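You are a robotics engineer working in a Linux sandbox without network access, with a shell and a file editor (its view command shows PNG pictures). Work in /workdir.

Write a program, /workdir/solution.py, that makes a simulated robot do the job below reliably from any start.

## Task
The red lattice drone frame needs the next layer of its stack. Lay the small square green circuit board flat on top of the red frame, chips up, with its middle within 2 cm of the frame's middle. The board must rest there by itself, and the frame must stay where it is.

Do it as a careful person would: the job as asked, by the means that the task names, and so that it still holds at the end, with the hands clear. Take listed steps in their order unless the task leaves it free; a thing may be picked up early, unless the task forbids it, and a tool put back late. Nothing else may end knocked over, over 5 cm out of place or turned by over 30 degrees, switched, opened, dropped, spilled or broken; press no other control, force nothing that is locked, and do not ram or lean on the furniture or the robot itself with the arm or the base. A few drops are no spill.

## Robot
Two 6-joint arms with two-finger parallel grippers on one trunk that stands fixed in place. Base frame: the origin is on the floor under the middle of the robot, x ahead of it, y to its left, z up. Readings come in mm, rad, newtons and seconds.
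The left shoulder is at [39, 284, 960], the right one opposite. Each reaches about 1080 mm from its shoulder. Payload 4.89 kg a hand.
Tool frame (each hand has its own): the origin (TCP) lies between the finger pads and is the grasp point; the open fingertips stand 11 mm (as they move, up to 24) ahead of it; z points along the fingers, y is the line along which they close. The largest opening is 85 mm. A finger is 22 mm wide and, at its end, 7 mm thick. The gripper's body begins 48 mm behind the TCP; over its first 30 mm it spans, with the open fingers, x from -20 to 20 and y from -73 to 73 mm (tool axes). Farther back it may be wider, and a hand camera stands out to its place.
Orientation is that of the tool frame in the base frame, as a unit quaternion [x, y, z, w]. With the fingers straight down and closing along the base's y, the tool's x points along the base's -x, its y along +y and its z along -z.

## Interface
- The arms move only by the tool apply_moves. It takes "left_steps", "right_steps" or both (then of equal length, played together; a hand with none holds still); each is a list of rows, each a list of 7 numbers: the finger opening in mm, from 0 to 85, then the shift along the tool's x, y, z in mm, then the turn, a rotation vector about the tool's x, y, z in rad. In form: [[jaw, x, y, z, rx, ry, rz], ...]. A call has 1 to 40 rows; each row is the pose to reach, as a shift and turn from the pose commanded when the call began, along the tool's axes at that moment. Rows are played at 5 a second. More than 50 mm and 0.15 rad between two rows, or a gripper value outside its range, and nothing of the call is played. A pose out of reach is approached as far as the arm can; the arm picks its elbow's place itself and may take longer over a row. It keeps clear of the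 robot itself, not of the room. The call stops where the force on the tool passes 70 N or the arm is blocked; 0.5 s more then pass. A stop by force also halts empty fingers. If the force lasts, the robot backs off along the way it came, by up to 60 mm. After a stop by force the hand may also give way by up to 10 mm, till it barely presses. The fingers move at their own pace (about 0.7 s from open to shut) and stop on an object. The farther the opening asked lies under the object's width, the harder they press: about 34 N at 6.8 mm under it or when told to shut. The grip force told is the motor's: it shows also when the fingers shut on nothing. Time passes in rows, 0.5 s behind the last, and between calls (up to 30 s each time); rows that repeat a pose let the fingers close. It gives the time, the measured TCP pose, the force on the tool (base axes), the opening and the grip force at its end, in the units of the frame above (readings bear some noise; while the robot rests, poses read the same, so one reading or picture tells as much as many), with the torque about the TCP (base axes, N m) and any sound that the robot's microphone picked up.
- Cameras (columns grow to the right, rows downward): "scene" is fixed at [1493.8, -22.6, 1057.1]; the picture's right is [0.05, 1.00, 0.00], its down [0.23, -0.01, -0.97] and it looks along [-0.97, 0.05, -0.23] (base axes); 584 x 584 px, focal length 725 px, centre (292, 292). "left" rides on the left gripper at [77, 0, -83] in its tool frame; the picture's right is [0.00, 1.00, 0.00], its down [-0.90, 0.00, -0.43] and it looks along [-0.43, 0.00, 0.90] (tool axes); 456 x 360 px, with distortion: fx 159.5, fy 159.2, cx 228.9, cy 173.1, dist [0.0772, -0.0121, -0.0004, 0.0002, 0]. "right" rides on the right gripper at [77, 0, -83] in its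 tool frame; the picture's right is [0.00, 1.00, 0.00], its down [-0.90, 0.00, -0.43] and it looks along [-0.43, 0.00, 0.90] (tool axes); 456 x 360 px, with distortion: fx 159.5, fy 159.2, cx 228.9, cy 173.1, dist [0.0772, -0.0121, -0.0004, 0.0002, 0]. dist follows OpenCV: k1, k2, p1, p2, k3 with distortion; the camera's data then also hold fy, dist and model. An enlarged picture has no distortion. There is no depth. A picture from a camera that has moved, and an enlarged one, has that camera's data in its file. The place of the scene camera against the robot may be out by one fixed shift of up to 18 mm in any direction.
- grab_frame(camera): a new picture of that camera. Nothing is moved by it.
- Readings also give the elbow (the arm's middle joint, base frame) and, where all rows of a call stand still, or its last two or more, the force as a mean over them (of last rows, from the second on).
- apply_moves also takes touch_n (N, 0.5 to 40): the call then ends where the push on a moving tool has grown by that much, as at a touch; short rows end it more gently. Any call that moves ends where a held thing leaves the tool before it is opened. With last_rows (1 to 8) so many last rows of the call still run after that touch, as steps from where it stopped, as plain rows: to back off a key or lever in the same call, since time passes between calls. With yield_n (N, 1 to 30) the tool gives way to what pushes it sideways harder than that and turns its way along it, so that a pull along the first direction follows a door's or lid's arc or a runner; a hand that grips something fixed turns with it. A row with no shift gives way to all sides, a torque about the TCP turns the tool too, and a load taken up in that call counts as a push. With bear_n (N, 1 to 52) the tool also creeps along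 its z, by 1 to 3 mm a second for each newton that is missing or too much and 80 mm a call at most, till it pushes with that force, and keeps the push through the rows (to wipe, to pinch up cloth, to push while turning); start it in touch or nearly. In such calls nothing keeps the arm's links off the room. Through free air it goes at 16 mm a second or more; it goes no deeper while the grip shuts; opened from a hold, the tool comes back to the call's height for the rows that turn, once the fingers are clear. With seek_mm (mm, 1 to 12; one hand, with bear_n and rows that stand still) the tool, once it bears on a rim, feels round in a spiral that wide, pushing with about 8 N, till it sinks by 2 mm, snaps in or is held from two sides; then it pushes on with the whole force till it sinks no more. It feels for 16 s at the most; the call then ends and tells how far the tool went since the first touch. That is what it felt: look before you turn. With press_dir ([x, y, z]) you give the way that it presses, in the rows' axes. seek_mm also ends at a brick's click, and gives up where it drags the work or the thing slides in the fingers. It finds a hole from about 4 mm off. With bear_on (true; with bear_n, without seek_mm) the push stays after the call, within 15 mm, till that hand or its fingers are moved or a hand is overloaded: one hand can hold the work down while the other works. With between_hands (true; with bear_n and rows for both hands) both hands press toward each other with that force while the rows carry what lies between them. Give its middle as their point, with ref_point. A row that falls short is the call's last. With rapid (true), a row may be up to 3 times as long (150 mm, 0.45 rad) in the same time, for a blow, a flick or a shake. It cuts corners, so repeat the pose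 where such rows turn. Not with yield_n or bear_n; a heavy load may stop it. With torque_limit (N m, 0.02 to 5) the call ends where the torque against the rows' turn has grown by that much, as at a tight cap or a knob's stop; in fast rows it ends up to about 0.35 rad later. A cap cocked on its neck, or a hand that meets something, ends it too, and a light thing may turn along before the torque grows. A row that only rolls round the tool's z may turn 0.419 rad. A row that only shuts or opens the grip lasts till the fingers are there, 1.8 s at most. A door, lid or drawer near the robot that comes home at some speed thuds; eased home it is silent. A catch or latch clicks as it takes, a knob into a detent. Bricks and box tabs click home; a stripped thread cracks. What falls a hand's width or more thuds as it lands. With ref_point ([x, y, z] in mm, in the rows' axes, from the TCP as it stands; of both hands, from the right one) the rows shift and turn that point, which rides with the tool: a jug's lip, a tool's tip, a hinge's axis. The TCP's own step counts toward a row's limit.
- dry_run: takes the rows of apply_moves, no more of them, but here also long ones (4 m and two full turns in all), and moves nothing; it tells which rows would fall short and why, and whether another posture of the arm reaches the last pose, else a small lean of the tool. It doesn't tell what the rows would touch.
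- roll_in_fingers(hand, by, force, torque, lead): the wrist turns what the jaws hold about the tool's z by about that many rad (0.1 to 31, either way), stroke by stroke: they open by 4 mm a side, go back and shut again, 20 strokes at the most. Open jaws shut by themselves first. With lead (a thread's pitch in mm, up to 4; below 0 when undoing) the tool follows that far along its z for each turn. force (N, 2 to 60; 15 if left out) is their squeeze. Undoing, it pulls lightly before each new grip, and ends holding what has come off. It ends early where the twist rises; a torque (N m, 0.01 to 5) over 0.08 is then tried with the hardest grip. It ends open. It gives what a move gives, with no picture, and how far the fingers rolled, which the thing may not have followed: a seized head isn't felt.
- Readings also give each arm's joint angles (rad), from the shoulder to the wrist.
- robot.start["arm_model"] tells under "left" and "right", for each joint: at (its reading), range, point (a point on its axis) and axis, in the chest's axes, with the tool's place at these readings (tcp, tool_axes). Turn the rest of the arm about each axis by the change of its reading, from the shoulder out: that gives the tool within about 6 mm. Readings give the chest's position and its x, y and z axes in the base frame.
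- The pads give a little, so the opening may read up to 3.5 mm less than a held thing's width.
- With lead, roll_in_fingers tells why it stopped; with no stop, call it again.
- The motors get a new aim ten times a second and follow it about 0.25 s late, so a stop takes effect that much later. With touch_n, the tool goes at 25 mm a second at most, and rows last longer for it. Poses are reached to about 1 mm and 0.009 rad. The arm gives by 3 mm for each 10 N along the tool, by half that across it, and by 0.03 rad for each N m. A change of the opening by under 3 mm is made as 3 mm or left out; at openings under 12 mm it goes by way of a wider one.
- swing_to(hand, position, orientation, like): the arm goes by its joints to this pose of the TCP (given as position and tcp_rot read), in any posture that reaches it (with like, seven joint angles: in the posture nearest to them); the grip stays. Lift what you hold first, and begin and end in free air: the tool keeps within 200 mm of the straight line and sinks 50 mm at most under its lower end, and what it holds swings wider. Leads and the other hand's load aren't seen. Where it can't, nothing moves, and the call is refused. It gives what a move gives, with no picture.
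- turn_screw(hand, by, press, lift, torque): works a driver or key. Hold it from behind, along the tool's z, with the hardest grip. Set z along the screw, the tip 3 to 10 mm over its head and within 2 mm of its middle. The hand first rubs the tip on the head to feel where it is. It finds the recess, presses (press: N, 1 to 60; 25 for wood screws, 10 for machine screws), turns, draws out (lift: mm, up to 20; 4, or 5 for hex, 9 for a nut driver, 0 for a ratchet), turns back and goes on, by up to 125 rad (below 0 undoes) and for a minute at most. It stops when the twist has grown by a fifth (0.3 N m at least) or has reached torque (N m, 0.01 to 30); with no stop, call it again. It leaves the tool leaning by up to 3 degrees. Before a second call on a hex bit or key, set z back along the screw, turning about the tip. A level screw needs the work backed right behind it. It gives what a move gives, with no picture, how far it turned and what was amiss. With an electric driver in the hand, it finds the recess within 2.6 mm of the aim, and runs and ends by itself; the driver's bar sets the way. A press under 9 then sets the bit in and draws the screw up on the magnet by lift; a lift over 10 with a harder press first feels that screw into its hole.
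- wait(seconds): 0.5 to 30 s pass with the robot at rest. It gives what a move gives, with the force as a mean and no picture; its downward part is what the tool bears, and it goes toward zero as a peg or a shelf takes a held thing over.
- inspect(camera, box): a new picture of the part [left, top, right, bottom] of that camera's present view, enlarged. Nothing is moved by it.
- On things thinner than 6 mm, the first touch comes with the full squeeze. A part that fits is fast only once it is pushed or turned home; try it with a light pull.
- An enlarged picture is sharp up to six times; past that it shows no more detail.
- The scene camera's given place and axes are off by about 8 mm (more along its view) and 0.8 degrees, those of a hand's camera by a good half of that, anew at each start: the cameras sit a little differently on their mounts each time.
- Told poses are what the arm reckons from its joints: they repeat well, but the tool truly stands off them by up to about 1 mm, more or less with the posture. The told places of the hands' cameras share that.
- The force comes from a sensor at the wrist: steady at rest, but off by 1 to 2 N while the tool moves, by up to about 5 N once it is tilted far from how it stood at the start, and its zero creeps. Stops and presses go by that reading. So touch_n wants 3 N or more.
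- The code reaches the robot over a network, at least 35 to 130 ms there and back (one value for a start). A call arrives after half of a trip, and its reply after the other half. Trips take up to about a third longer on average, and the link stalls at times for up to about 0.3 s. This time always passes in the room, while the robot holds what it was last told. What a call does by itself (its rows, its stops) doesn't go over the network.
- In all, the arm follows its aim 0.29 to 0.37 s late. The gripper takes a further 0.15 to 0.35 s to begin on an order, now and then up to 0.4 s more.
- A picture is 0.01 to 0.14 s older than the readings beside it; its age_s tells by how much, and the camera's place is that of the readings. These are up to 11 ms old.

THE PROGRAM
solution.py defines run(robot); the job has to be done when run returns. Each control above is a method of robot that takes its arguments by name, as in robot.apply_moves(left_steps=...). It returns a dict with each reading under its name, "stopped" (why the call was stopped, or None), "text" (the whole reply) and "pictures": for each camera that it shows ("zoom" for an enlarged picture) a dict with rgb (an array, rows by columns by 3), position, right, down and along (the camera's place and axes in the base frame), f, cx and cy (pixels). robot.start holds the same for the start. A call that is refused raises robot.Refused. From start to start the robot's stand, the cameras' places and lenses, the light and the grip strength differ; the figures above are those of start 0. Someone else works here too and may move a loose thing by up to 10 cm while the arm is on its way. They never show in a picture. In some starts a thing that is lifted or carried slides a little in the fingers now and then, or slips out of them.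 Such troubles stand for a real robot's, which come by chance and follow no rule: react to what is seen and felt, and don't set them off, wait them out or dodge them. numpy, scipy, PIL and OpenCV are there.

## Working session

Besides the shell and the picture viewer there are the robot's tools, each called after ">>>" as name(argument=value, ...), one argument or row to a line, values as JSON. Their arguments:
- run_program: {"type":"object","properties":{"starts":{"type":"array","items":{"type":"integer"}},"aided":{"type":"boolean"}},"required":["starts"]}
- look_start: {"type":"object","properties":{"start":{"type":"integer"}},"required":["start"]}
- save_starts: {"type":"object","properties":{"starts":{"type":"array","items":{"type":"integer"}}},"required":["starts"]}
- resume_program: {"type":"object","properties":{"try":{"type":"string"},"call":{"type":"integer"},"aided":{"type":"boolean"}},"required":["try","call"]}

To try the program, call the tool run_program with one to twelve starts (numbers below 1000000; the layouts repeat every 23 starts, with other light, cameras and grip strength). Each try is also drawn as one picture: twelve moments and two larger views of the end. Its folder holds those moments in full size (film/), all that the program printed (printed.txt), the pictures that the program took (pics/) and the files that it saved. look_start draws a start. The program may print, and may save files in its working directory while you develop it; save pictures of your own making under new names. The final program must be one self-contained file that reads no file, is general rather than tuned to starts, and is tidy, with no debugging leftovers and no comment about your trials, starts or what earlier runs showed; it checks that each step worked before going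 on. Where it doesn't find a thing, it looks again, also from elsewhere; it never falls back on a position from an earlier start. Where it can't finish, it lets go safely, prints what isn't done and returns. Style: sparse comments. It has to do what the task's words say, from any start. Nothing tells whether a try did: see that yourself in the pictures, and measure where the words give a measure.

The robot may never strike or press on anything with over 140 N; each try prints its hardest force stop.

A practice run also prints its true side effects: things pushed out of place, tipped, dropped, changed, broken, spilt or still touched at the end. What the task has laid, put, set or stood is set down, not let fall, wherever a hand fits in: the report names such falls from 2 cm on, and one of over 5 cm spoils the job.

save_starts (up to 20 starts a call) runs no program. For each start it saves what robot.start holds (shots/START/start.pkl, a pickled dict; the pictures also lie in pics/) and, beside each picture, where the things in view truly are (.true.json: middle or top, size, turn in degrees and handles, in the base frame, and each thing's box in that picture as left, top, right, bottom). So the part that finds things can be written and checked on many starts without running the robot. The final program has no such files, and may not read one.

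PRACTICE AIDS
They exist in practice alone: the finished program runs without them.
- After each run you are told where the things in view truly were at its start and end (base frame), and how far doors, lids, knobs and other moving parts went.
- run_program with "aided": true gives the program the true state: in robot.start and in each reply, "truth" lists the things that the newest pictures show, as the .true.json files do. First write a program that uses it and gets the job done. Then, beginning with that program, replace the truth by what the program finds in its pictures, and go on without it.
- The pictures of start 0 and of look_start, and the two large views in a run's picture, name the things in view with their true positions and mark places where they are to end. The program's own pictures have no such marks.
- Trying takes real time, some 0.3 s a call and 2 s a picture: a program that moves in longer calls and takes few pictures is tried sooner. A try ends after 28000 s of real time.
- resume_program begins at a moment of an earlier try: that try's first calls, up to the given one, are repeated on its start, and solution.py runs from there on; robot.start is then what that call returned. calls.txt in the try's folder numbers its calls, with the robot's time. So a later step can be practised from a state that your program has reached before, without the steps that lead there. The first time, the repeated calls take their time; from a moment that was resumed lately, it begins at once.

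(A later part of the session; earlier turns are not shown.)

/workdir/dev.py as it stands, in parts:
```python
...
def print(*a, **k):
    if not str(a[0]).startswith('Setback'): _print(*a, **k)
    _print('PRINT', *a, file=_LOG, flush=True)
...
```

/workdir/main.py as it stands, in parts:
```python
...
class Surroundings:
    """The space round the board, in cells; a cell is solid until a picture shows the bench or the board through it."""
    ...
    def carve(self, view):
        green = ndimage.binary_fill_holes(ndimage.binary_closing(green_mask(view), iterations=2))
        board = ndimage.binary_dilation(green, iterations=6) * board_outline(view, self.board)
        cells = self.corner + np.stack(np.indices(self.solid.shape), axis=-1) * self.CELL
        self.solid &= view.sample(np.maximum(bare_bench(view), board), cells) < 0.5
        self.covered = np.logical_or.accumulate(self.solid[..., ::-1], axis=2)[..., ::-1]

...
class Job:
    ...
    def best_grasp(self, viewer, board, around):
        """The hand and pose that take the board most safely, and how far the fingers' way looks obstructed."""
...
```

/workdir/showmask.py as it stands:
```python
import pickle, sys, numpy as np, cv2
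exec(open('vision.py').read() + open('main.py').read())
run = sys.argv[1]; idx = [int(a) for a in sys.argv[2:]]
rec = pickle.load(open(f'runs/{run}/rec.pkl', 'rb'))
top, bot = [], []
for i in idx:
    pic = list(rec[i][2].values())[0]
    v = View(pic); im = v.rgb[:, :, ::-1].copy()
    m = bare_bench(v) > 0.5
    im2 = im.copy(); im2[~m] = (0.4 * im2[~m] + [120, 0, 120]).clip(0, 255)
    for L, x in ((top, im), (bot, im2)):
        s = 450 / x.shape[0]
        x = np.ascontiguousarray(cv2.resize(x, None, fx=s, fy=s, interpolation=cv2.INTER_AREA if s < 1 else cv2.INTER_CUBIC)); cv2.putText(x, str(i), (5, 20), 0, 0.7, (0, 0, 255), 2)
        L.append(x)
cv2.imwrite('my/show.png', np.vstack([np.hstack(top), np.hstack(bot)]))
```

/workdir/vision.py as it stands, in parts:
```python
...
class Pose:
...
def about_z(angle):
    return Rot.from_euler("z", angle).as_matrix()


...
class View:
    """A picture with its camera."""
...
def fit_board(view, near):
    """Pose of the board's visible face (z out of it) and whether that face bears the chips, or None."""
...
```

View /workdir/my/show.png

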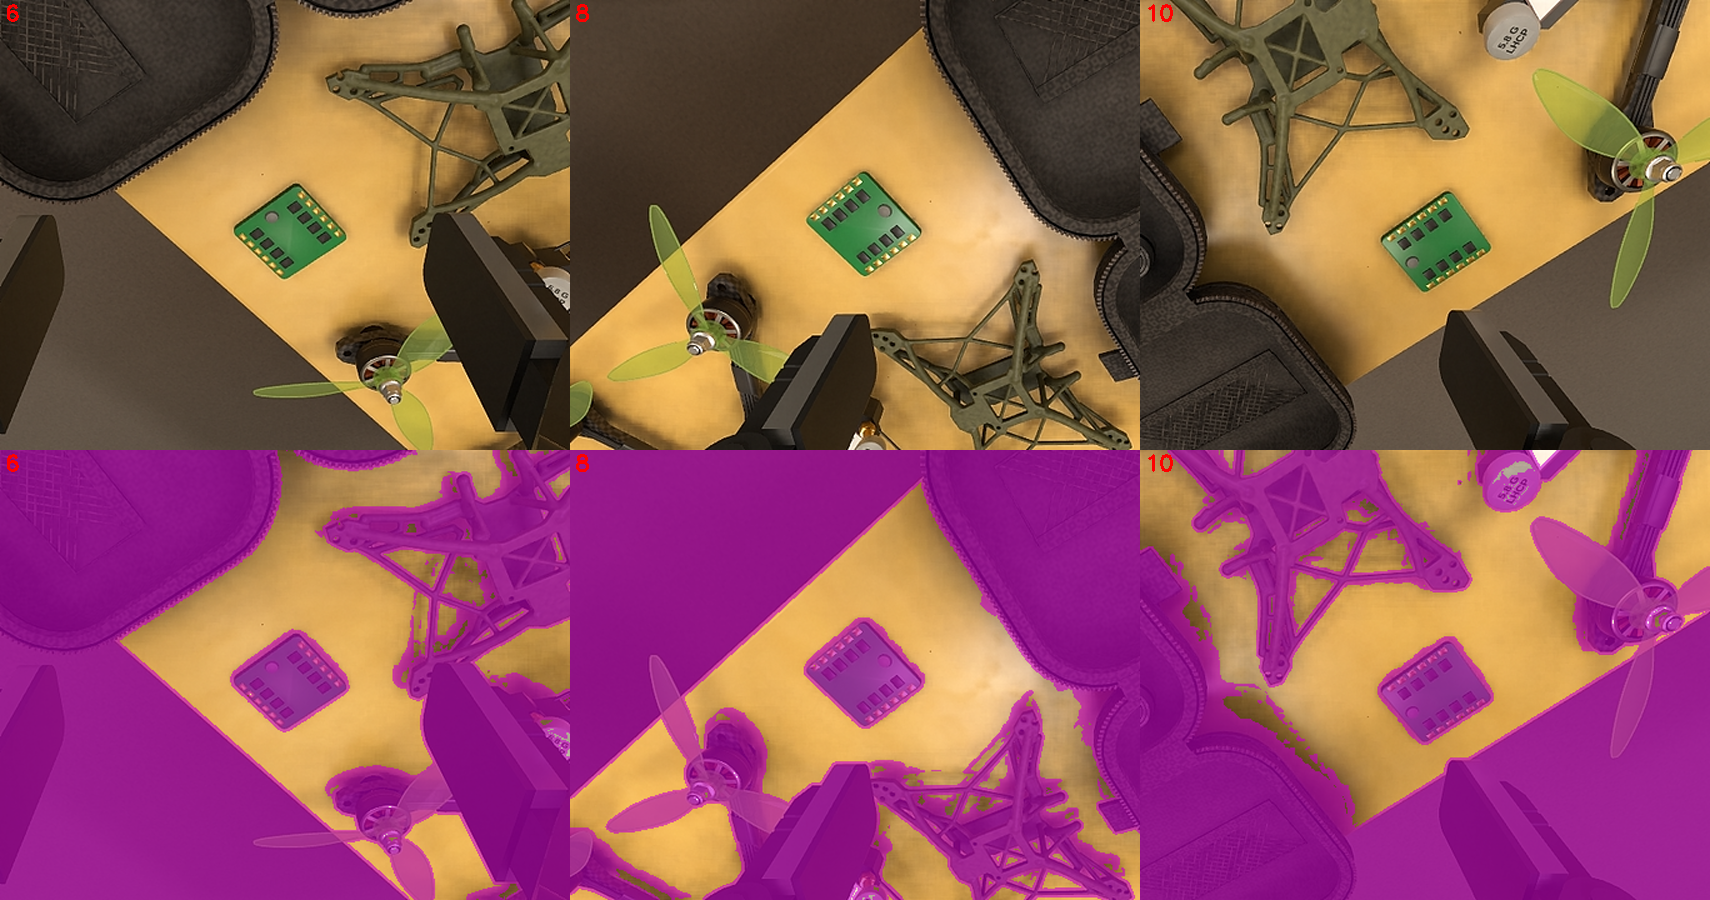

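```bash
cd /workdir && for f in runs/01[78]_start*/log.txt; do echo "== $f"; awk '/^CYCLE/{p=1} /^depth/{p=0} p&&/^(grasp|nudge|PRINT|CYCLE|drag)/{print "   ",$0}' $f | cut -c1-110 | head -12; done 2>&1 | head -150
```

```text
== runs/017_start0/log.txt
    CYCLE 0
    grasp right 15.58 0.201 [ 826.3 -191.2  763.6] [ 89.3 -24.    0. ]
    grasp left 4.37 0.021 [ 819.1 -202.1  763.6] [ -0.7 -24.    0. ]
    drag plan [-8.1 -7.9  3. ] [-18.  18.   0.] 0.170 0.339 0.000
    CYCLE 1
    grasp right 9.43 0.062 [ 814.6 -191.1  763.3] [-91.1 -16.    0. ]
    grasp left 3.06 0.007 [ 813.3 -202.5  763.9] [ -1.1 -24.   -0. ]
    drag plan [0. 0. 3.] [-18.   0.   0.] 0.188 0.375 0.000
    CYCLE 2
    grasp right 16.24 0.181 [ 814.1 -213.6  762.8] [89.2  0.   0. ]
    grasp left 2.78 0.000 [ 813.2 -201.5  764.5] [ -0.8 -24.   -0. ]
    drag plan [-8.1 -7.9  3. ] [18. -6.  0.] 0.161 0.196 0.000
== runs/017_start2/log.txt
    CYCLE 0
    grasp left 8.44 0.139 [ 823.5 -149.3  769.7] [-89.8 -24.    0. ]
    grasp left 2.21 0.007 [ 824.1 -150.3  769.1] [  0.2 -16.   -0. ]
    drag plan [0. 0. 3.] [-6. 18.  0.] 0.036 0.071 0.000
    CYCLE 1
    grasp left 10.39 0.208 [ 813.8 -150.9  769.6] [-92. -16.   0.]
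    grasp left 1.92 0.000 [ 814.3 -150.4  769.6] [ -2. -16.   0.]
    drag plan [0. 0. 3.] [18.  0.  0.] 0.000 0.000 0.000
    CYCLE 2
    grasp left 10.39 0.208 [ 814.6 -151.8  769.4] [-91.2 -16.    0. ]
    grasp left 3.79 0.028 [ 809.1 -151.1  769.4] [ -1.2 -16.   -0. ]
    grasp left 2.05 0.000 [ 814.6 -151.8  769.4] [-91.2 -16.    0. ]
== runs/017_start3/log.txt
    CYCLE 0
    grasp right 12.8 0.132 [ 821.6 -190.7  770. ] [ 89.4 -24.    0. ]
    grasp left 3.62 0.021 [ 820.5 -201.6  770. ] [ -0.6 -24.    0. ]
    drag plan [-0.1 -8.   3. ] [-12.  12.   0.] 0.188 0.375 0.000
    CYCLE 1
    grasp right 18.46 0.326 [ 818.5 -202.5  769.5] [-89. -16.   0.]
    grasp left 2.8 0.000 [ 817.4 -201.9  770.2] [  1. -24.   0.]
    drag plan [-7.9 -8.1  3. ] [18.  0.  0.] 0.119 0.071 0.000
    CYCLE 2
    grasp right 10.66 0.097 [ 816.5 -196.2  770.3] [ 89.6 -24.   -0. ]
    grasp left 3.9 0.028 [ 815.4 -201.1  770.3] [ -0.4 -24.    0. ]
    grasp left 3.9 0.028 [ 815.4 -201.1  770.3] [ -0.4 -24.    0. ]
== runs/017_start4/log.txt
    CYCLE 0
    grasp left 3.45 0.056 [ 821.4 -106.1  767.6] [-89.9  -8.    0. ]
    grasp left 1.22 0.000 [ 821.4 -106.1  767.6] [-89.9  -8.    0. ]
    drag plan [0. 0. 3.] [-12. -12.   0.] 0.000 0.000 0.000
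    CYCLE 1
    grasp left 3.45 0.056 [ 810.5 -106.8  767.5] [-90.8  -8.    0. ]
    grasp left 1.08 0.000 [ 810.9 -106.4  767.5] [-0.8 -8.  -0. ]
    drag plan [0. 0. 3.] [-12. -12.   0.] 0.000 0.000 0.000
    CYCLE 2
    grasp left 7.81 0.146 [ 809.9 -112.9  767.9] [-91.3  -8.    0. ]
    grasp left 1.07 0.000 [ 810.4 -106.5  767.9] [-1.3 -8.   0. ]
    drag plan [0. 0. 3.] [-12. -12.   0.] 0.000 0.000 0.000
== runs/017_start7/log.txt
    CYCLE 0
    grasp left 6.34 0.090 [825.9 -91.7 772.1] [-90.4  -8.    0. ]
    grasp left 1.98 0.000 [825.9 -97.7 772.1] [-90.4  -8.    0. ]
    drag plan [0. 0. 3.] [-18.   0.   0.] 0.009 0.018 0.000
    CYCLE 1
    grasp left 1.79 0.014 [ 815.4 -103.9  771.9] [-91.7  -8.    0. ]
    drag plan [0. 0. 3.] [-36.  18.   0.] 0.223 0.321 0.000
    CYCLE 2
    grasp left 11.22 0.250 [ 818.1 -106.5  772.1] [-90.2  -8.    0. ]
    grasp left 1.63 0.014 [ 818.5 -106.1  772.1] [-0.2 -8.   0. ]
    drag plan [0. 0. 3.] [18.  0.  0.] 0.018 0.036 0.000
== runs/017_start8/log.txt
    CYCLE 0
    grasp left 10.23 0.146 [ 824.3 -139.5  777. ] [-90.8 -24.    0. ]
    grasp left 2.2 0.007 [ 824.7 -152.6  776.4] [ -0.8 -16.    0. ]
    drag plan [0. 0. 3.] [-18.   0.   0.] 0.143 0.286 0.000
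    CYCLE 1
    grasp left 11.4 0.194 [ 815.3 -157.9  776.7] [-89.4 -24.    0. ]
    grasp left 1.94 0.000 [ 815.7 -152.9  776.1] [  0.6 -16.   -0. ]
    drag plan [0. 0. 3.] [18.  0.  0.] 0.018 0.036 0.000
    CYCLE 2
    grasp left 5.76 0.056 [ 815.7 -142.5  776.1] [-89.2 -16.    0. ]
    grasp left 2.32 0.007 [ 815.8 -154.5  776.1] [-89.2 -16.    0. ]
    drag plan [-8.  -0.1  3. ] [-12.  18.   0.] 0.161 0.321 0.000
== runs/018_start1/log.txt
    CYCLE 0
    grasp left 4.2 0.056 [817.  -95.1 763.1] [-89.8  -8.    0. ]
    grasp left 1.08 0.000 [ 817.4 -100.7  763.1] [ 0.2 -8.   0. ]
    drag plan [0. 0. 3.] [-12. -12.   0.] 0.000 0.000 0.000
    CYCLE 1
    grasp left 2.06 0.021 [ 811.1 -100.4  762.7] [-90.  -8.   0.]
    drag plan [-0.  8.  3.] [-18.   0.   0.] 0.119 0.196 0.000
== runs/018_start10/log.txt
    CYCLE 0
    grasp left 4.84 0.069 [827.1 -98.4 763.3] [-89.9 -16.    0. ]
    grasp left 1.23 0.000 [827.1 -98.3 762.5] [-89.9  -8.    0. ]
    drag plan [0. 0. 3.] [-12. -12.   0.] 0.161 0.321 0.000
    CYCLE 1
    grasp left 3.45 0.056 [815.3 -98.5 762.7] [-90.1  -8.    0. ]
    grasp left 1.23 0.000 [815.3 -98.5 762.7] [-90.1  -8.    0. ]
    drag plan [0. 0. 3.] [-12. -12.   0.] 0.134 0.268 0.000
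== runs/018_start11/log.txt
    CYCLE 0
    grasp left 10.5 0.174 [ 825.7 -141.3  761.6] [-90.3 -16.    0. ]
    grasp left 2.68 0.000 [ 832.2 -152.8  761.6] [ -0.3 -16.   -0. ]
    drag plan [0. 0. 3.] [18.  0.  0.] 0.170 0.339 0.000
    CYCLE 1
    grasp left 5.93 0.097 [ 811.8 -152.9  761.9] [-90. -16.   0.]
    grasp left 2.6 0.014 [ 811.8 -152.9  761.9] [-90. -16.   0.]
    drag plan [8. 8. 3.] [-12. -12.   0.] 0.170 0.339 0.000
== runs/018_start12/log.txt
    CYCLE 0
    grasp right 17.52 0.250 [ 820.6 -186.7  772.6] [ 89.3 -24.   -0. ]
    grasp left 3.34 0.014 [ 819.4 -197.6  772.6] [ -0.7 -24.   -0. ]
    drag plan [0. 0. 3.] [18.  0.  0.] 0.205 0.411 0.000
    CYCLE 1
    grasp right 18.37 0.292 [ 820.4 -208.5  772.3] [ 91.4 -16.    0. ]
    grasp left 3.07 0.007 [ 819.1 -197.   772.9] [  1.4 -24.   -0. ]
    drag plan [0. 0. 3.] [18.  0.  0.] 0.205 0.411 0.000
== runs/018_start5/log.txt
    CYCLE 0
    grasp left 6.78 0.097 [ 822.7 -151.1  769.5] [-90.6 -24.    0. ]
    grasp left 2.21 0.007 [ 823.2 -152.2  768.9] [ -0.6 -16.    0. ]
    drag plan [0. 0. 3.] [-18.   0.   0.] 0.045 0.089 0.000
    CYCLE 1
    grasp left 11.68 0.201 [ 814.3 -157.6  769.8] [-89.5 -24.    0. ]
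    grasp left 1.94 0.000 [ 814.8 -152.6  769.2] [  0.5 -16.    0. ]
    drag plan [-8.  -0.1  3. ] [  0. -24.   0.] 0.009 0.018 0.000
== runs/018_start6/log.txt
    CYCLE 0
    grasp right 15.59 0.222 [ 828.1 -210.3  768.9] [ 90. -16.   0.]
    grasp left 4.93 0.035 [ 821.1 -198.8  769.5] [ -0. -24.   0.]
    grasp left 4.93 0.035 [ 821.1 -198.8  769.5] [ -0. -24.   0.]
    drag plan [0. 0. 3.] [-12.  12.   0.] 0.000 0.000 0.000
    nudge right [ 828.1 -198.8  774.6] [-12.  12.   0.]
    grasp left 3.98 0.028 [ 817.1 -187.   768.5] [-89.6 -24.    0. ]
    grasp left 3.15 0.007 [ 817.1 -187.   768.5] [-89.6 -24.    0. ]
    drag plan [0. 0. 3.] [-12.  12.   0.] 0.000 0.000 0.000
    PRINT Setback: the left hand did not get to its place
    grasp left 7.61 0.119 [ 817.2 -186.8  769. ] [-89.6 -24.    0. ]
    grasp left 2.79 0.000 [ 816.1 -187.8  769. ] [  0.4 -24.    0. ]
```

```bash
cd /workdir && cat > /tmp/t/off2.py <<'EOF'
import sys, pickle, time, os; os.chdir('/tmp/t')
exec(open('/workdir/vision.py').read() + open('/workdir/main.py').read())
np.set_printoptions(precision=2, suppress=True, linewidth=200)
def log(*a): print(*a)
class R: pass
def test(run, start, idx_fit, idx_views):
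    r = R(); r.start = pickle.load(open(f'/workdir/shots/{start}/start.pkl', 'rb')); job = Job(r); job.bench = 747.5
    rec = pickle.load(open(f'/workdir/runs/{run}/rec.pkl', 'rb'))
    V = lambda i: View(list(rec[i][2].values())[0])
    t = rec[idx_fit][3]['speed controller board']; red = rec[idx_fit][3]['red printed frame']
    job.frame = Pose(np.r_[red[0][:2], 749.5], np.eye(3))
    b = fit_board(V(idx_fit), np.array(t[0]))[0]; b = Pose(b.p, about_z(b.yaw)) if b.tilt < 0.11 else b
    around = Surroundings(b, b.p[2] if b.level else 745)
    for i in idx_views:
        v = V(i); f = fit_board(v, b.p)
        if f: v.origin = v.origin + b.p - f[0].p
        around.carve(v)
        h, pose, risk = job.best_grasp(job.hands[0], b, around)
    s = around.solid[30:90, 30:90]
    return cv2.resize(np.hstack([np.pad(s[:, :, k].astype(np.uint8) * 255, 1, constant_values=128) for k in range(0, 11, 2)]), None, fx=4, fy=4, interpolation=0)
ims = [test('018_start6', 6, 5, [6, 8, 10])]
cv2.imwrite('/workdir/my/show.png', np.vstack(ims))
EOF
python /tmp/t/off2.py
```

```text
grasp right 15.586018925882462 0.222 [ 828.14 -210.32  768.86] [ 89.98 -16.     0.  ]
grasp left 4.3695665683999145 0.021 [ 821.09 -198.85  769.48] [ -0.02 -24.     0.  ]
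grasp left 3.536233235066581 0.000 [ 821.09 -198.85  769.48] [ -0.02 -24.     0.  ]
```

View /workdir/my/show.png

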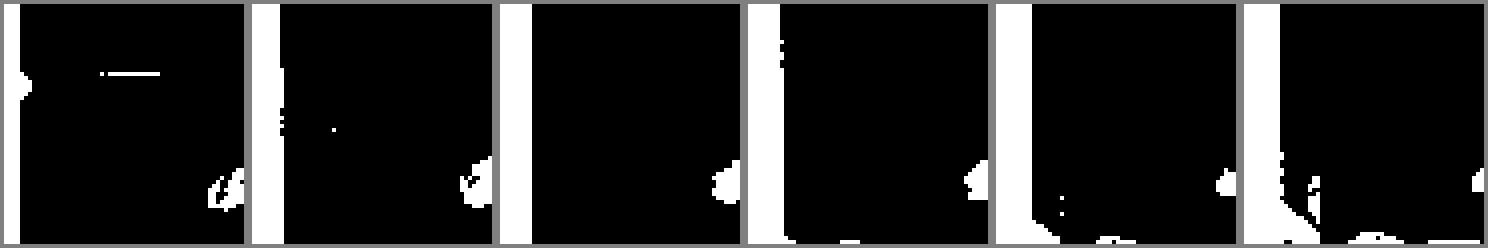

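```bash
cd /workdir && cat > picks.py <<'EOF'
import sys, glob, re, numpy as np
rows = []
for run in sys.argv[1:]:
  for f in sorted(glob.glob(f'runs/{run}_start*/log.txt')):
    st = {}; cur = None; reset = False
    def close(res):
        global cur
        if cur:
            mv = {k: (round(float(np.linalg.norm(np.subtract(st[k][:2], v[:2])))), round((st[k][2] - v[2] + 180) % 360 - 180)) for k, v in cur['st'].items() if k != 'speed'}
            rows.append((cur['risk'], f"{f.split('/')[1]}:{cur['n']} {'RESET' if reset else ''} {cur['kind']} {res} b={cur['b']} " + ' '.join(f'{k}:{v}' for k, v in mv.items() if v[0] > 1 or abs(v[1]) > 2)))
        cur = None
    for n, l in enumerate(open(f), 1):
        l = l.strip()
        if l.startswith('TRUTH'):
            m = re.match(r'TRUTH (.{5}) \[(.*?)\] (\S+) (\S+)', l); c = [float(x) for x in m[2].split(',')]
            st[m[1]] = (c[0], c[1], float(m[3]), c[2], float(m[4]))
        elif l.startswith('CYCLE'): reset = False
        elif l.startswith('RESET'): reset = True
        elif l.startswith('grasp'):
            b = st['speed']; cur = dict(risk=float(l.split()[3]), n=n, st=dict(st), kind='pick', b=f'{b[0]:.0f},{b[1]:.0f},{b[3]:.0f},t{b[4]:.0f}')
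        elif l.startswith('nudge') and cur: cur['kind'] = 'nudge'
        elif l.startswith('PRINT'): close(l[15:40])
        elif l.startswith(('lay', 'aside', 'board')): close('ok')
    close('end')
for r, s in sorted(rows):
    if r > 0.02 or ' ok ' not in s or s.rstrip().endswith(')'): print(f'{r:.3f}', s)
print(len(rows))
EOF
python picks.py 017 018
```

```text
0.000 017_start7:451 RESET pick back the board left the f b=851,85,753,t0 olive:(5, 4)
0.000 017_start7:592  pick ok b=846,93,758,t12 olive:(2, 0)
0.000 017_start8:377  pick the left hand did not get b=812,-151,753,t0 
0.000 018_start1:503  pick the board left the finger b=880,112,753,t0 
0.000 018_start6:68  pick the left hand did not get b=810,-188,753,t0 
0.007 017_start8:358  pick the left hand did not get b=812,-151,753,t0 
0.007 018_start12:66  pick the fingers did not close b=865,85,791,t5 
0.007 018_start5:24  pick the board left the finger b=820,-150,753,t0 
0.007 018_start6:49  pick the left hand did not get b=810,-188,753,t0 
0.021 017_start0:21  pick ok b=820,-200,753,t0 
0.021 017_start0:223  pick ok b=841,-10,753,t0 
0.021 017_start2:283  pick a finger met something be b=847,47,752,t176 
0.021 017_start3:21  pick ok b=820,-200,753,t0 
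0.021 017_start4:292  pick ok b=837,114,753,t0 
0.021 017_start7:311  pick ok b=857,100,753,t0 
0.021 018_start12:310  pick ok b=868,110,792,t3 
0.021 018_start1:422  pick ok b=814,-99,753,t0 
0.027 018_start6:88  nudge ok b=810,-188,753,t0 
0.028 017_start3:348  pick the left hand did not get b=815,-200,753,t0 
0.028 017_start3:416  pick a finger met something be b=843,21,753,t0 
0.028 017_start3:445  pick ok b=843,21,753,t0 
0.028 017_start4:70  pick a finger met something be b=859,92,758,t15 
0.028 017_start7:413 RESET pick back the board left the f b=861,119,753,t0 olive:(3, -2)
0.028 018_start10:393  pick ok b=823,-80,753,t0 
0.028 018_start5:102  pick ok b=865,118,788,t13 
0.033 017_start8:397  nudge ok b=812,-151,753,t0 
0.035 017_start4:180  pick a finger met something be b=851,100,753,t0 
0.035 018_start6:26  nudge ok b=820,-200,753,t0 
0.042 017_start4:273  nudge ok b=853,114,753,t0 
0.042 017_start7:96  pick ok b=842,90,759,t16 
0.042 018_start5:193  pick ok b=863,134,791,t5 
0.042 018_start6:158  pick ok b=866,78,790,t5 red p:(4, -1)
0.050 017_start2:395  nudge ok b=778,63,756,t164 olive:(4, -4)
0.056 017_start3:70  pick ok b=849,-5,758,t11 olive:(2, 0)
0.056 017_start7:263  pick a finger met something be b=870,99,753,t0 
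0.056 017_start7:376 RESET pick back the board left the f b=872,225,791,t1 red p:(4, 0)
0.056 017_start8:224  nudge ok b=850,48,753,t0 
0.062 017_start4:127  pick a finger met something be b=858,95,753,t0 
0.062 017_start8:132  pick ok b=870,172,791,t1 red p:(4, 1)
0.069 017_start3:133  pick ok b=869,123,791,t1 red p:(3, 0)
0.069 017_start8:311  pick ok b=870,177,791,t1 red p:(4, 0)
0.069 018_start12:163  pick ok b=872,124,791,t1 red p:(2, 0)
0.076 017_start2:550  pick ok b=871,177,791,t1 red p:(5, 2)
0.076 017_start4:155  nudge ok b=858,95,753,t0 
0.076 018_start11:71  pick ok b=849,59,753,t0 
0.076 018_start1:91  pick a finger met something be b=888,34,753,t0 
0.079 018_start1:538  nudge ok b=880,111,753,t0 
0.080 017_start4:208  nudge ok b=851,100,753,t0 
0.083 017_start2:374  pick the board is not lying as b=778,63,756,t164 
0.083 017_start2:94  nudge ok b=846,45,758,t12 olive:(6, -1)
0.083 017_start3:292  pick ok b=869,124,791,t1 
0.083 017_start4:361  pick ok b=869,223,791,t1 red p:(2, 0)
0.083 017_start4:528  pick ok b=870,227,791,t1 red p:(2, 0)
0.083 017_start7:67  nudge ok b=850,86,760,t17 olive:(3, 1)
0.083 018_start10:298  pick ok b=869,221,791,t1 
0.083 018_start11:138  pick ok b=872,177,791,t1 
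0.090 017_start2:184  pick ok b=870,173,791,t1 red p:(3, 1)
0.090 017_start7:168  pick ok b=870,222,791,t1 red p:(2, 0)
0.090 018_start10:74  pick ok b=868,193,791,t5 red p:(4, 0)
0.090 018_start12:260  pick ok b=857,18,753,t0 red p:(4, -3)
0.090 018_start5:156 RESET pick back the board left the f b=870,172,791,t1 red p:(2, 0)
0.118 017_start2:66  nudge ok b=848,41,759,t12 
0.118 018_start6:322  nudge ok b=857,11,753,t0 
0.122 017_start7:291  nudge ok b=870,99,753,t0 
0.146 018_start6:225  pick ok b=867,122,791,t1 red p:(4, 0)
0.153 017_start0:326  pick ok b=868,124,791,t1 red p:(4, 0)
0.160 017_start0:132  pick ok b=869,123,791,t1 red p:(3, 0)
0.160 017_start0:465  pick ok b=862,95,791,t4 red p:(3, 0)
0.162 018_start1:119  pick a finger met something be b=888,34,753,t0 
0.170 017_start4:99  nudge ok b=859,92,758,t15 olive:(2, 0)
0.181 017_start8:67  pick ok b=841,-24,777,t0 olive:(4, 1)
0.188 018_start10:158  nudge ok b=793,235,758,t15 faile:(21, 0)
0.201 018_start1:67  nudge ok b=899,51,753,t0 
0.236 018_start1:147  pick a finger met something be b=888,34,753,t0 
0.328 018_start1:176  pick a finger met something be b=888,34,753,t0 
0.390 018_start1:201  pick a finger met something be b=888,34,753,t0 
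0.480 018_start1:229  pick a finger met something be b=888,34,753,t0 
0.576 018_start1:313  pick a finger met something be b=888,34,753,t0 
0.586 018_start1:257  pick a finger met something be b=888,34,753,t0 
0.592 018_start1:285  pick a finger met something be b=888,34,753,t0 
0.608 018_start1:340 RESET pick back the board left the f b=888,34,753,t0 olive:(2, 1)
141
```

```bash
cd /workdir && sed -n 345,500p runs/018_start10/log.txt | grep -v PIC | cut -c1-190
```

```text
grasp left 3.45 0.056 [815.3 -98.5 762.7] [-90.1  -8.    0. ]
play left [ 784.6 -108.9  871.9] [ 785.2 -109.1  872.1] 85.2 [-0.5, 1.4, 0.1] 21 321.9 
grasp left 1.23 0.000 [815.3 -98.5 762.7] [-90.1  -8.    0. ]
drag plan [0. 0. 3.] [-12. -12.   0.] 0.134 0.268 0.000
play left [ 800.3 -104.1  857. ] [ 800.3 -104.6  856.3] 64.4 [-0.9, 1.0, -0.3] 17 326.4 
play left [815.3 -99.1 841.9] [814.7 -98.6 842.4] 64.4 [-0.5, 1.3, -0.2] 17 330.6 
play left [815.3 -99.1 810.3] [815.  -99.4 810.1] 64.4 [-0.5, 1.8, 0.1] 3 331.9 
track [815.3 -98.1 739.6] (array([ 813.6, -103.3,  743.2]), array([-179.9,    1.6]), (True, np.float64(0.2944663605735107)))
play left [ 813.6 -104.3  808.9] [ 814.  -103.8  808.8] 64.4 [-0.5, 0.6, -0.2] 3 333.4 
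track [ 813.6 -103.3  743.2] (array([ 813.5, -103.1,  743.1]), array([0.1, 0.9]), (True, np.float64(0.28251571290072647)))
play left [ 813.5 -104.2  738.5] [ 814.2 -104.6  769.2] 64.4 [-1.0, 1.9, 1.3] 28 337.9 stopped in row 19 (left hand): the force on the tool changed by as muc
depth -7.73 True
    TRUTH speed [813.0, -100.0, 753.0] -1.0 0 [750.0, 756.0]
play left [ 814.2 -103.9  773.4] [ 813.9 -103.3  773.6] 42.0 [-0.4, 1.3, -0.3] 6 340.5 
track [ 813.5 -103.1  743.1] (array([ 818.6, -102.6,  744.1]), array([-179.9,    1.4]), (True, np.float64(0.31920663237926733)))
calibrated 749.44 [-0.9 -4.8 -6.3]
    TRUTH speed [813.0, -100.0, 764.0] -1.0 0 [761.0, 767.0]
play left [ 813.9 -103.3  785.6] [ 813.6 -103.4  785.1] 42.0 [-0.4, 1.1, -0.8] 3 342.0 
track [ 813.5 -102.7  760.9] (array([ 813.7, -102.5,  762. ]), array([0.1, 1.4]), (True, np.float64(0.29417211175627517)))
lay 1.08 [876.6 225.6 812.5]
    TRUTH speed [813.0, -100.0, 802.0] -1.0 0 [799.0, 805.0]
play left [ 813.6 -103.4  822.6] [ 813.8 -103.3  822.3] 42.0 [-0.1, 1.5, -0.5] 3 343.4 
INJECTED
    TRUTH speed [823.0, -80.0, 753.0] -47.0 0 [750.0, 756.0]
play left [876.6 225.6 822.6] [824.7 -44.5 822.9] 35.2 [0.2, 1.1, -0.2] 18 346.7 
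PRINT Setback: the board left the fingers
play left [824.7 -44.5 847.9] [824.6 -44.7 848.1] 35.2 [-0.2, 1.2, -0.5] 4 348.2 
play left [803.1 -31.4 879.4] [803.5 -31.4 879.2] 85.2 [0.0, 1.4, -0.5] 13 351.6 
board left [825.8 -80.2 752.4] (array([828.3, -82.8, 746.7]), array([-47.1,   0.7]), (True, np.float64(0.3117765344830227)))
grasp left 3.07 0.035 [832.7 -87.4 769.7] [-47.1  -8.    0. ]
play left [797.7 -94.5 879.4] [797.3 -94.2 879.3] 85.2 [-0.1, 1.9, 0.0] 21 356.9 
grasp left 2.8 0.028 [832.7 -87.4 769.7] [-47.1  -8.    0. ]
play left [812.  -72.1 879.4] [811.8 -72.6 879.4] 85.2 [-0.4, 1.1, -0.4] 21 362.1 
play left [826.8 -50.  879.4] [827.1 -50.  879.6] 85.2 [-0.5, 0.8, -0.5] 21 367.0 
grasp left 2.05 0.028 [828.6 -83.  769.7] [-47.1  -8.    0. ]
drag plan [0. 0. 3.] [-12. -12.   0.] 0.080 0.161 0.000
play left [828.7 -83.2 849.4] [828.7 -82.1 849.5] 50.4 [-0.1, 1.6, -0.3] 18 371.7 
play left [828.7 -83.2 821.2] [829.1 -83.6 821. ] 50.4 [-0.4, 1.4, 0.2] 3 373.0 
track [828.3 -82.8 746.7] (array([826.3, -82.5, 748.6]), array([133.1,   1.2]), (True, np.float64(0.3279591038143762)))
play left [826.7 -82.9 818.1] [826.2 -82.9 818.3] 50.4 [-0.6, 1.1, 0.7] 3 374.5 
track [826.3 -82.5 748.6] (array([826.4, -82.6, 749. ]), array([133.1,   1.2]), (True, np.float64(0.32304568713259296)))
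play left [826.8 -83.  765.6] [827.1 -82.8 772.2] 50.4 [-0.2, 1.0, 1.0] 21 379.3 stopped in row 21 (left hand): the force on the tool changed by as muc
depth -1.07 True
play left [827.  -82.7 773.1] [826.8 -83.  773.5] 41.6 [-0.1, 0.7, 2.5] 6 382.0 
track [826.4 -82.6 749. ] (array([826.3, -82. , 750. ]), array([133.1,   1.4]), (True, np.float64(0.36860980676020494)))
    TRUTH speed [823.0, -80.0, 764.0] -47.0 0 [761.0, 767.0]
play left [826.8 -83.  785.5] [826.9 -83.  785. ] 41.6 [-0.5, 1.1, -1.1] 3 383.6 
track [826.4 -82.  761.5] (array([826.1, -81.9, 761.1]), array([132.8,   1.7]), (True, np.float64(0.35904136974700535)))
lay 0.2 [876.9 225.2 813.4]
    TRUTH speed [823.0, -80.0, 802.0] -47.0 0 [799.0, 805.0]
play left [826.9 -83.  822.6] [827.  -83.  822.3] 41.6 [-0.4, 1.5, -0.7] 3 385.0 
INJECTED
    TRUTH speed [834.0, -45.0, 753.0] -25.0 0 [750.0, 756.0]
    TRUTH olive [825.0, 27.0, 762.0] 8.0 2 [745.0, 779.0]
play left [876.9 225.2 822.6] [839.3  -2.9 822.8] 35.6 [-0.3, 0.7, 0.4] 17 388.4 
PRINT Setback: the board left the fingers
play left [839.3  -2.9 847.8] [839.3  -2.6 847.1] 35.6 [-0.2, 1.3, -0.4] 3 389.7 
play left [839.3  -2.6 849.4] [839.1  -2.6 850.1] 85.2 [-0.4, 0.9, 0.0] 3 391.7 
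play left [817.1   9.1 879.4] [817.6   9.4 879. ] 85.2 [0.2, 1.3, -0.2] 6 393.7 
board left [836.3 -45.8 752.4] (array([839.4, -48.3, 745.9]), array([155.3,   0.6]), (True, np.float64(0.3554022395500379)))
grasp left 5.78 0.090 [836.7 -54.1 769. ] [-114.7   -8.     0. ]
play left [817.6 -66.7 879.4] [817.7 -66.6 879.9] 85.2 [-0.4, 1.2, -0.9] 21 398.9 
grasp left 2.72 0.014 [836.7 -54.1 769. ] [-114.7   -8.     0. ]
drag plan [0. 0. 3.] [-18. -18.   0.] 0.177 0.339 0.007
play left [827.2 -60.4 864.7] [827.2 -60.6 864.3] 50.4 [-0.3, 0.9, -0.6] 20 404.0 
play left [836.6 -54.3 849.4] [836.6 -54.  849.8] 50.4 [-0.2, 1.1, -0.1] 20 408.8 
play left [836.6 -54.3 821.2] [836.4 -54.  821.2] 50.4 [-0.2, 1.1, 0.4] 3 410.1 
track [839.4 -48.3 745.9] (array([833.1, -47.8, 749.4]), array([155.5,   0.3]), (True, np.float64(0.3522073971346984)))
play left [830.4 -53.8 819.6] [830.2 -53.8 819.5] 50.4 [-0.1, 0.7, -0.4] 3 411.6 
track [833.1 -47.8 749.4] (array([833.6, -47.5, 749.5]), array([155.6,   0.7]), (True, np.float64(0.36347871070633403)))
play left [830.8 -53.5 765.6] [831.4 -53.9 772.2] 50.4 [-0.4, 1.1, 0.3] 21 416.5 stopped in row 21 (left hand): the force on the tool changed by as muc
depth -1.07 True
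    TRUTH speed [835.0, -46.0, 753.0] -24.0 0 [750.0, 756.0]
play left [831.5 -53.7 773.1] [831.4 -53.9 773.5] 41.6 [-0.2, 0.8, 2.2] 6 419.0 
track [833.6 -47.5 749.5] (array([834.3, -47.8, 750.4]), array([155.9,   0.3]), (True, np.float64(0.4130854254425822)))
    TRUTH speed [835.0, -46.0, 764.0] -24.0 0 [761.0, 767.0]
    TRUTH olive [825.0, 27.0, 763.0] 8.0 4 [743.0, 783.0]
play left [831.4 -53.9 785.5] [831.2 -53.9 784.8] 41.6 [-0.8, 1.4, -0.8] 3 420.5 
track [834.  -47.8 761.7] (array([834.2, -47.8, 761.6]), array([156. ,   0.2]), (True, np.float64(0.37766151228619144)))
lay 0.93 [880.7 221.3 812.6]
    TRUTH speed [835.0, -46.0, 802.0] -24.0 0 [799.0, 805.0]
    TRUTH olive [826.0, 27.0, 780.0] 8.0 22 [736.0, 823.0]
play left [831.2 -53.9 822.6] [831.2 -53.8 822.8] 41.6 [-0.4, 1.4, -0.7] 3 422.0 
    TRUTH speed [885.0, 114.0, 753.0] -16.0 0 [750.0, 756.0]
    TRUTH red p [876.0, 239.0, 769.0] -5.0 0 [749.0, 790.0]
    TRUTH olive [831.0, 71.0, 762.0] 32.0 2 [745.0, 779.0]
play left [880.7 221.3 822.6] [866.3 139.  822.2] 34.8 [-1.1, 0.9, -0.9] 16 424.6 stopped in row 10 (left hand): the held thing left the tool; the comma
PRINT Setback: the board left the fingers
play left [866.4 139.  847.2] [866.4 138.9 847.5] 34.8 [-0.2, 1.2, -0.6] 4 426.1 
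play left [842.5 147.3 879.4] [842.3 146.6 879.3] 85.2 [0.0, 0.5, -0.7] 12 429.2 
board left [887.  113.9 752.4] (array([891.2, 112.5, 746.8]), array([163.9,   0.9]), (True, np.float64(0.374077496916929)))
grasp left 3.64 0.090 [891.2 112.5 769.6] [-16.1   0.    0. ]
play left [882.7  87.4 879.4] [882.7  87.8 879.5] 85.2 [-0.5, 0.9, -0.3] 21 434.5 
grasp left 0.31 0.007 [891.2 112.5 769.6] [-16.1   0.    0. ]
drag plan [-9.9 -5.5  3. ] [  6. -18.   0.] 0.224 0.268 0.028
play left [891.2 112.5 849.4] [891.4 112.4 849.5] 50.4 [-0.3, 1.4, -0.5] 20 439.6 
play left [891.2 112.5 819.8] [891.2 112.2 820.2] 50.4 [-0.7, 1.1, -1.3] 3 440.9 
track [891.2 112.5 746.8] (array([889.3, 113.3, 748.3]), array([164.4,   0.8]), (True, np.float64(0.3797183460496302)))
play left [889.3 113.3 816.4] [890.  113.7 816. ] 50.4 [-1.2, 0.8, -0.5] 3 442.4 
track [889.3 113.3 748.3] (array([889.6, 112.9, 748.7]), array([164.3,   0.8]), (True, np.float64(0.3873868609828138)))
play left [889.6 112.9 765.3] [889.3 113.2 770.9] 50.4 [-0.2, 0.7, 0.8] 20 447.1 stopped in row 20 (left hand): the force on the tool changed by as muc
depth -0.06 True
play left [889.3 113.2 771.8] [889.3 113.2 772.3] 42.0 [-0.9, 1.5, 2.1] 6 449.5 
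track [889.6 112.9 748.7] None
    TRUTH speed [885.0, 114.0, 764.0] -16.0 0 [761.0, 767.0]
play left [889.3 113.2 784.3] [889.3 113.4 783.7] 42.0 [0.0, 0.7, -0.6] 3 451.1 
track [889.6 113.1 760.1] None
lay -0.82 [875.9 226.7 813.1]
    TRUTH speed [885.0, 114.0, 802.0] -16.0 0 [799.0, 805.0]
play left [889.3 113.4 822.1] [888.9 112.9 821.7] 42.0 [0.7, 0.5, -3.0] 3 452.7 
    TRUTH speed [874.0, 230.0, 803.0] -46.0 0 [800.0, 806.0]
play left [875.9 226.7 822.1] [877.  227.1 822.8] 42.0 [0.2, 0.6, -0.7] 8 455.0 
frame [878.7 235.9 749. ] -4.16
track [877.1 226.8 799.1] (array([876.7, 227.6, 799.7]), array([134.7,   1.5]), (True, np.float64(0.33632522199747067)))
lay -0.24 [874.2 238.8 812.5]
    TRUTH speed [871.0, 242.0, 802.0] -49.0 0 [799.0, 805.0]
play left [874.2 238.8 821.7] [873.8 238.9 821.3] 42.0 [0.1, 0.6, -0.3] 3 456.7 
```

```bash
cd /workdir && sed -n 48,150p runs/018_start1/log.txt | cut -c1-170 | grep -v '^play.*85\.[0-9] '
```

```text
PRINT Setback: the board left the fingers
play left [845.6  80.4 847.5] [846.2  80.2 847.2] 35.2 [0.4, -0.3, -0.8] 3 39.7 
    PIC 13 grab_frame
board left [897.8  51.3 752.2] False
    PIC 14 grab_frame
    PIC 15 inspect
board left [894.5  52.1 752.2] (array([896.4,  51.6, 748.5]), array([159.1,   2.6]), (True, np.float64(0.3545543625402749)))
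    PIC 16 inspect
grasp left 23.46 0.549 [885.2  55.8 771.3] [-20.9   0.    0. ]
    PIC 17 inspect
    PIC 18 inspect
grasp left 15.69 0.354 [885.2  55.8 771.3] [-20.9   0.    0. ]
    PIC 19 inspect
    PIC 20 inspect
grasp left 9.58 0.201 [885.2  55.8 771.3] [-20.9   0.    0. ]
drag plan [-7.5  2.9  3. ] [-12. -18.   0.] 0.114 0.214 0.007
nudge left [888.9  54.4 776.3] [-12. -18.   0.]
play left [888.9  54.4 849.2] [889.1  54.8 849.3] 0.0 [0.0, 0.0, -0.1] 21 64.4 
play left [888.9  54.4 820.3] [888.8  54.3 819.8] 0.0 [0.5, -0.2, 0.6] 3 65.7 
play left [888.9  54.4 768.3] [888.9  54.5 779.1] 0.0 [0.1, -0.2, 0.9] 20 70.1 stopped in row 19 (left hand): the force on the tool changed by as muc
    TRUTH speed [888.0, 34.0, 753.0] -20.0 0 [750.0, 756.0]
play left [876.9  36.5 779.1] [877.3  36.  779. ] 0.0 [0.7, 1.3, 3.5] 8 72.4 
play left [877.3  36.  804. ] [876.5  35.7 801.4] 0.0 [0.1, 0.1, -0.7] 3 73.8 
play left [876.5  35.7 849.2] [877.1  36.2 849.6] 0.0 [-0.1, -0.6, -0.6] 3 75.1 
    PIC 21 grab_frame
    PIC 22 inspect
board left [884.4  34.7 752.2] (array([885.2,  34.8, 748.9]), array([160.6,   0.8]), (True, np.float64(0.3324912046792194)))
    PIC 23 inspect
grasp left 22.37 0.521 [873.9  38.8 771.7] [-19.4   0.    0. ]
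    PIC 24 inspect
    PIC 25 inspect
grasp left 11.62 0.271 [879.6  36.8 771.7] [-19.4   0.    0. ]
    PIC 26 inspect
    PIC 27 inspect
grasp left 3.85 0.076 [879.6  36.8 771.7] [-19.4   0.    0. ]
drag plan [0. 0. 3.] [ -6. -18.   0.] 0.205 0.161 0.125
play left [879.6  36.8 849.2] [878.9  36.6 849.2] 50.4 [0.3, -0.1, 0.2] 22 97.6 
play left [879.6  36.8 819.6] [880.4  37.1 819.8] 50.4 [0.3, 0.0, 0.7] 3 98.9 
    PIC 28 inspect
track [885.2  34.8 748.9] (array([885.2,  34.3, 749.6]), array([-19.3,   0.7]), (True, np.float64(0.31400556013498476)))
play left [879.5  36.2 815.3] [878.9  36.  815.1] 50.4 [0.1, -0.1, 0.2] 3 100.4 
    PIC 29 inspect
track [885.2  34.3 749.6] (array([884.8,  34.7, 750. ]), array([-19.4,   1. ]), (True, np.float64(0.34031910522564324)))
play left [879.1  36.7 765.1] [879.8  36.5 780.8] 50.4 [-0.8, 0.3, 1.6] 20 104.5 stopped in row 17 (left hand): the force on the tool changed by as muc
depth -10.22 True
PRINT Setback: a finger met something beside the board
play left [879.9  36.7 805.8] [879.   36.7 805.7] 50.4 [0.2, -0.4, -0.5] 3 105.9 
play left [879.   36.7 849.2] [879.1  36.5 848.9] 50.4 [0.2, -0.3, -0.4] 3 107.2 
    PIC 30 grab_frame
    PIC 31 inspect
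board left [886.8  31.4 752.2] (array([887. ,  31.7, 749.8]), array([-19.6,   1.5]), (True, np.float64(0.27750914561058837)))
    PIC 32 inspect
grasp left 26.7 0.648 [881.3  33.7 772.6] [-19.6   0.    0. ]
    PIC 33 inspect
    PIC 34 inspect
grasp left 11.7 0.273 [881.3  33.7 772.6] [-19.6   0.    0. ]
    PIC 35 inspect
    PIC 36 inspect
grasp left 7.25 0.162 [881.3  33.7 772.6] [-19.6   0.    0. ]
drag plan [0. 0. 3.] [ -6. -18.   0.] 0.186 0.107 0.132
play left [881.3  33.7 849.2] [881.2  34.3 848.7] 50.4 [-0.2, 0.1, 0.2] 3 129.3 
play left [881.3  33.7 819.6] [881.2  33.4 819.9] 50.4 [0.1, -0.4, 0.6] 3 130.7 
    PIC 37 inspect
track [887.   31.7 749.8] (array([885.2,  34.3, 749.8]), array([160.7,   0.7]), (True, np.float64(0.34225163762388594)))
play left [879.6  36.3 814.5] [880.3  36.  814.7] 50.4 [0.2, -0.4, 0.6] 3 132.2 
    PIC 38 inspect
track [885.2  34.3 749.8] (array([885.3,  34.2, 749.9]), array([160.6,   0.6]), (True, np.float64(0.3391208045751252)))
play left [879.6  36.2 765.1] [880.1  36.2 780.4] 50.4 [-0.8, 0.3, 1.2] 19 136.2 stopped in row 16 (left hand): the force on the tool changed by as muc
depth -9.82 True
PRINT Setback: a finger met something beside the board
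play left [880.2  36.4 805.4] [880.   36.6 804.9] 50.4 [0.0, -0.3, -0.3] 4 137.8 
play left [880.   36.6 849.2] [879.3  36.7 850. ] 50.4 [-0.5, -0.3, -0.6] 3 139.1 
    PIC 39 grab_frame
    PIC 40 inspect
board left [887.8  37.6 752.2] (array([888. ,  35.1, 745.9]), array([160.7,   1.1]), (True, np.float64(0.36882964441795985)))
    PIC 41 inspect
grasp left 25.73 0.621 [888.3  35.  769. ] [-19.3  -8.    0. ]
    PIC 42 inspect
    PIC 43 inspect
grasp left 14.62 0.343 [888.3  35.  769. ] [-19.3  -8.    0. ]
    PIC 44 inspect
    PIC 45 inspect
grasp left 10.22 0.236 [882.3  37.1 768.7] [-19.3   0.    0. ]
drag plan [0. 0. 3.] [ -6. -18.   0.] 0.189 0.143 0.118
play left [882.3  37.1 849.2] [882.1  37.8 849.4] 50.4 [-0.1, -0.5, 0.5] 3 161.6 
play left [882.3  37.1 819.6] [882.8  36.1 820.1] 50.4 [0.1, 0.3, 0.4] 3 162.9 
```

```bash
cd /workdir && python showmask.py 018_start1 16 23 25 27
```

```text
(no output)
```

View /workdir/my/show.png

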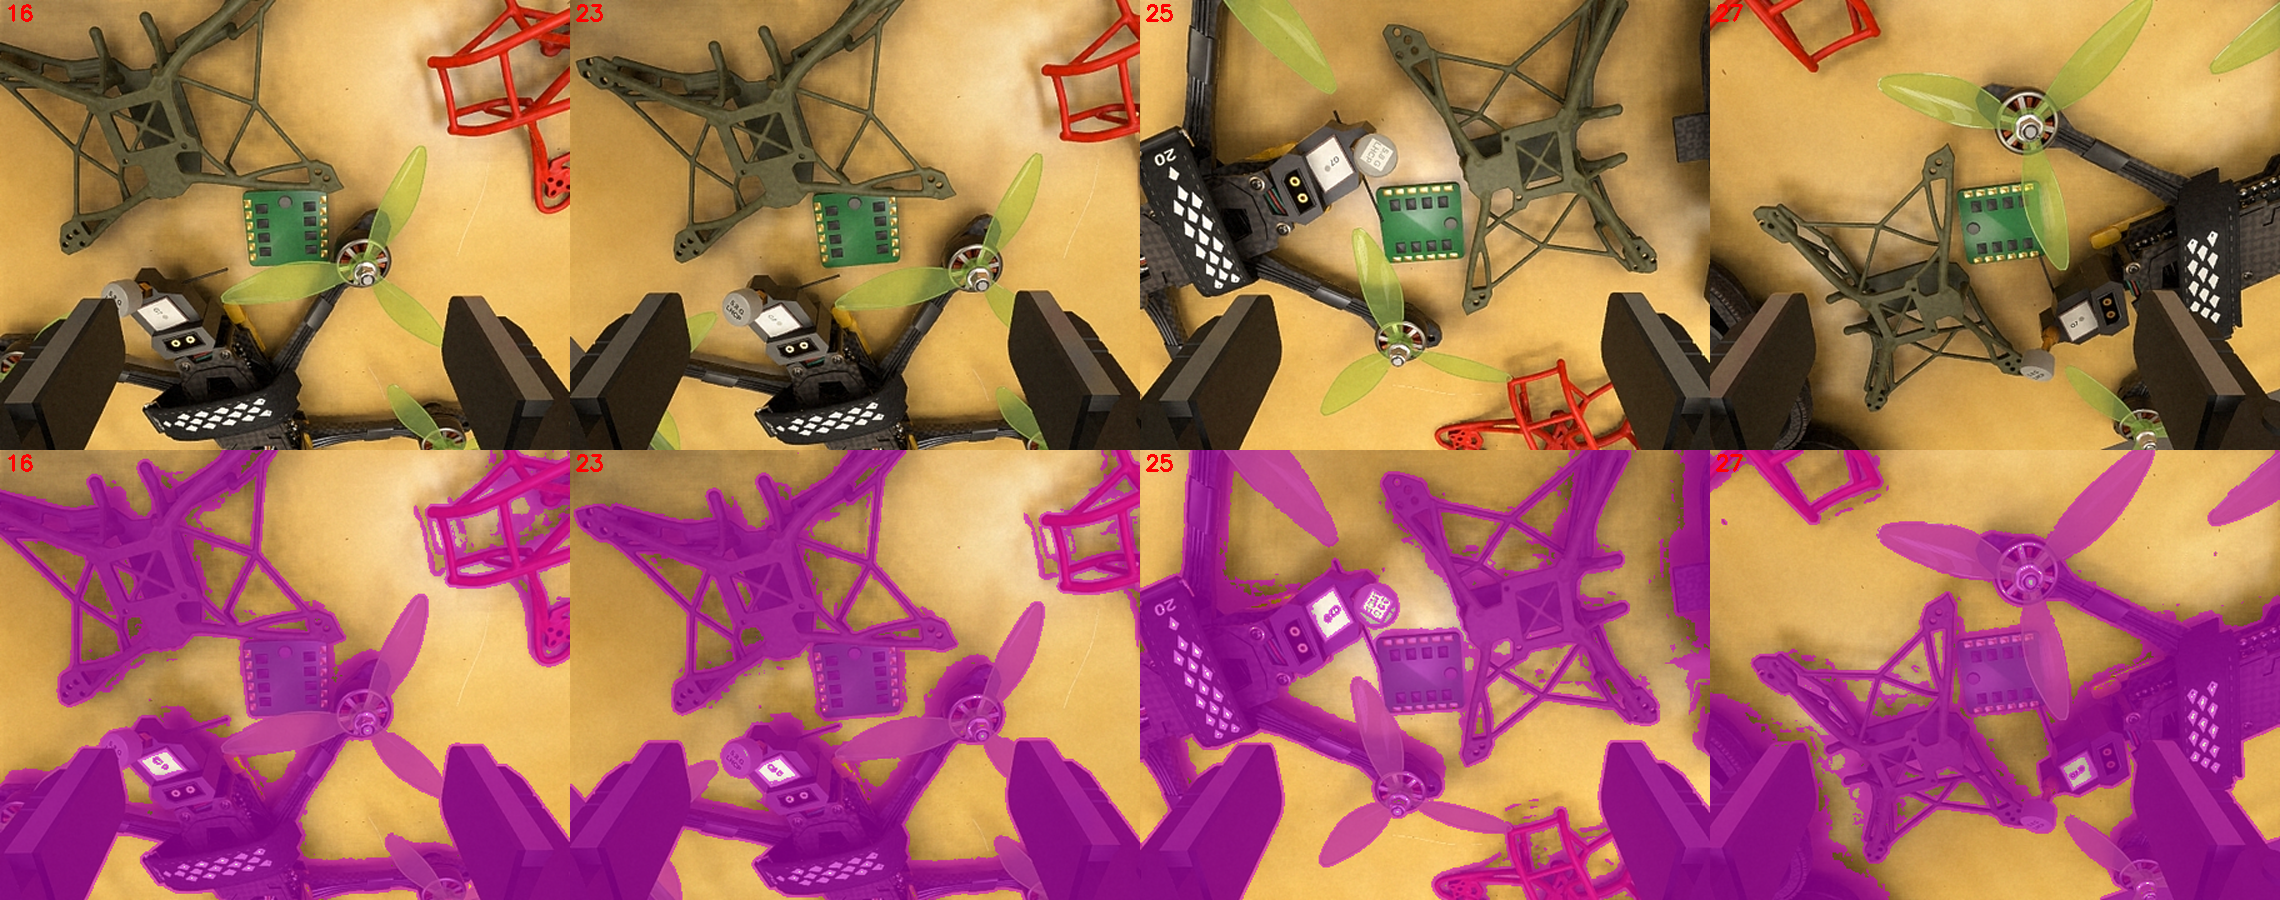

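```bash
cd /workdir && sed -n 418,458p runs/018_start10/log.txt | grep -E 'PIC|grasp|track' | cut -c1-80
```

```text
    PIC 107 grab_frame
    PIC 108 inspect
    PIC 109 inspect
grasp left 5.78 0.090 [836.7 -54.1 769. ] [-114.7   -8.     0. ]
    PIC 110 inspect
    PIC 111 inspect
grasp left 2.72 0.014 [836.7 -54.1 769. ] [-114.7   -8.     0. ]
    PIC 112 inspect
track [839.4 -48.3 745.9] (array([833.1, -47.8, 749.4]), array([155.5,   0.3]), 
    PIC 113 inspect
track [833.1 -47.8 749.4] (array([833.6, -47.5, 749.5]), array([155.6,   0.7]), 
    PIC 114 inspect
track [833.6 -47.5 749.5] (array([834.3, -47.8, 750.4]), array([155.9,   0.3]), 
    PIC 115 inspect
track [834.  -47.8 761.7] (array([834.2, -47.8, 761.6]), array([156. ,   0.2]), 
```

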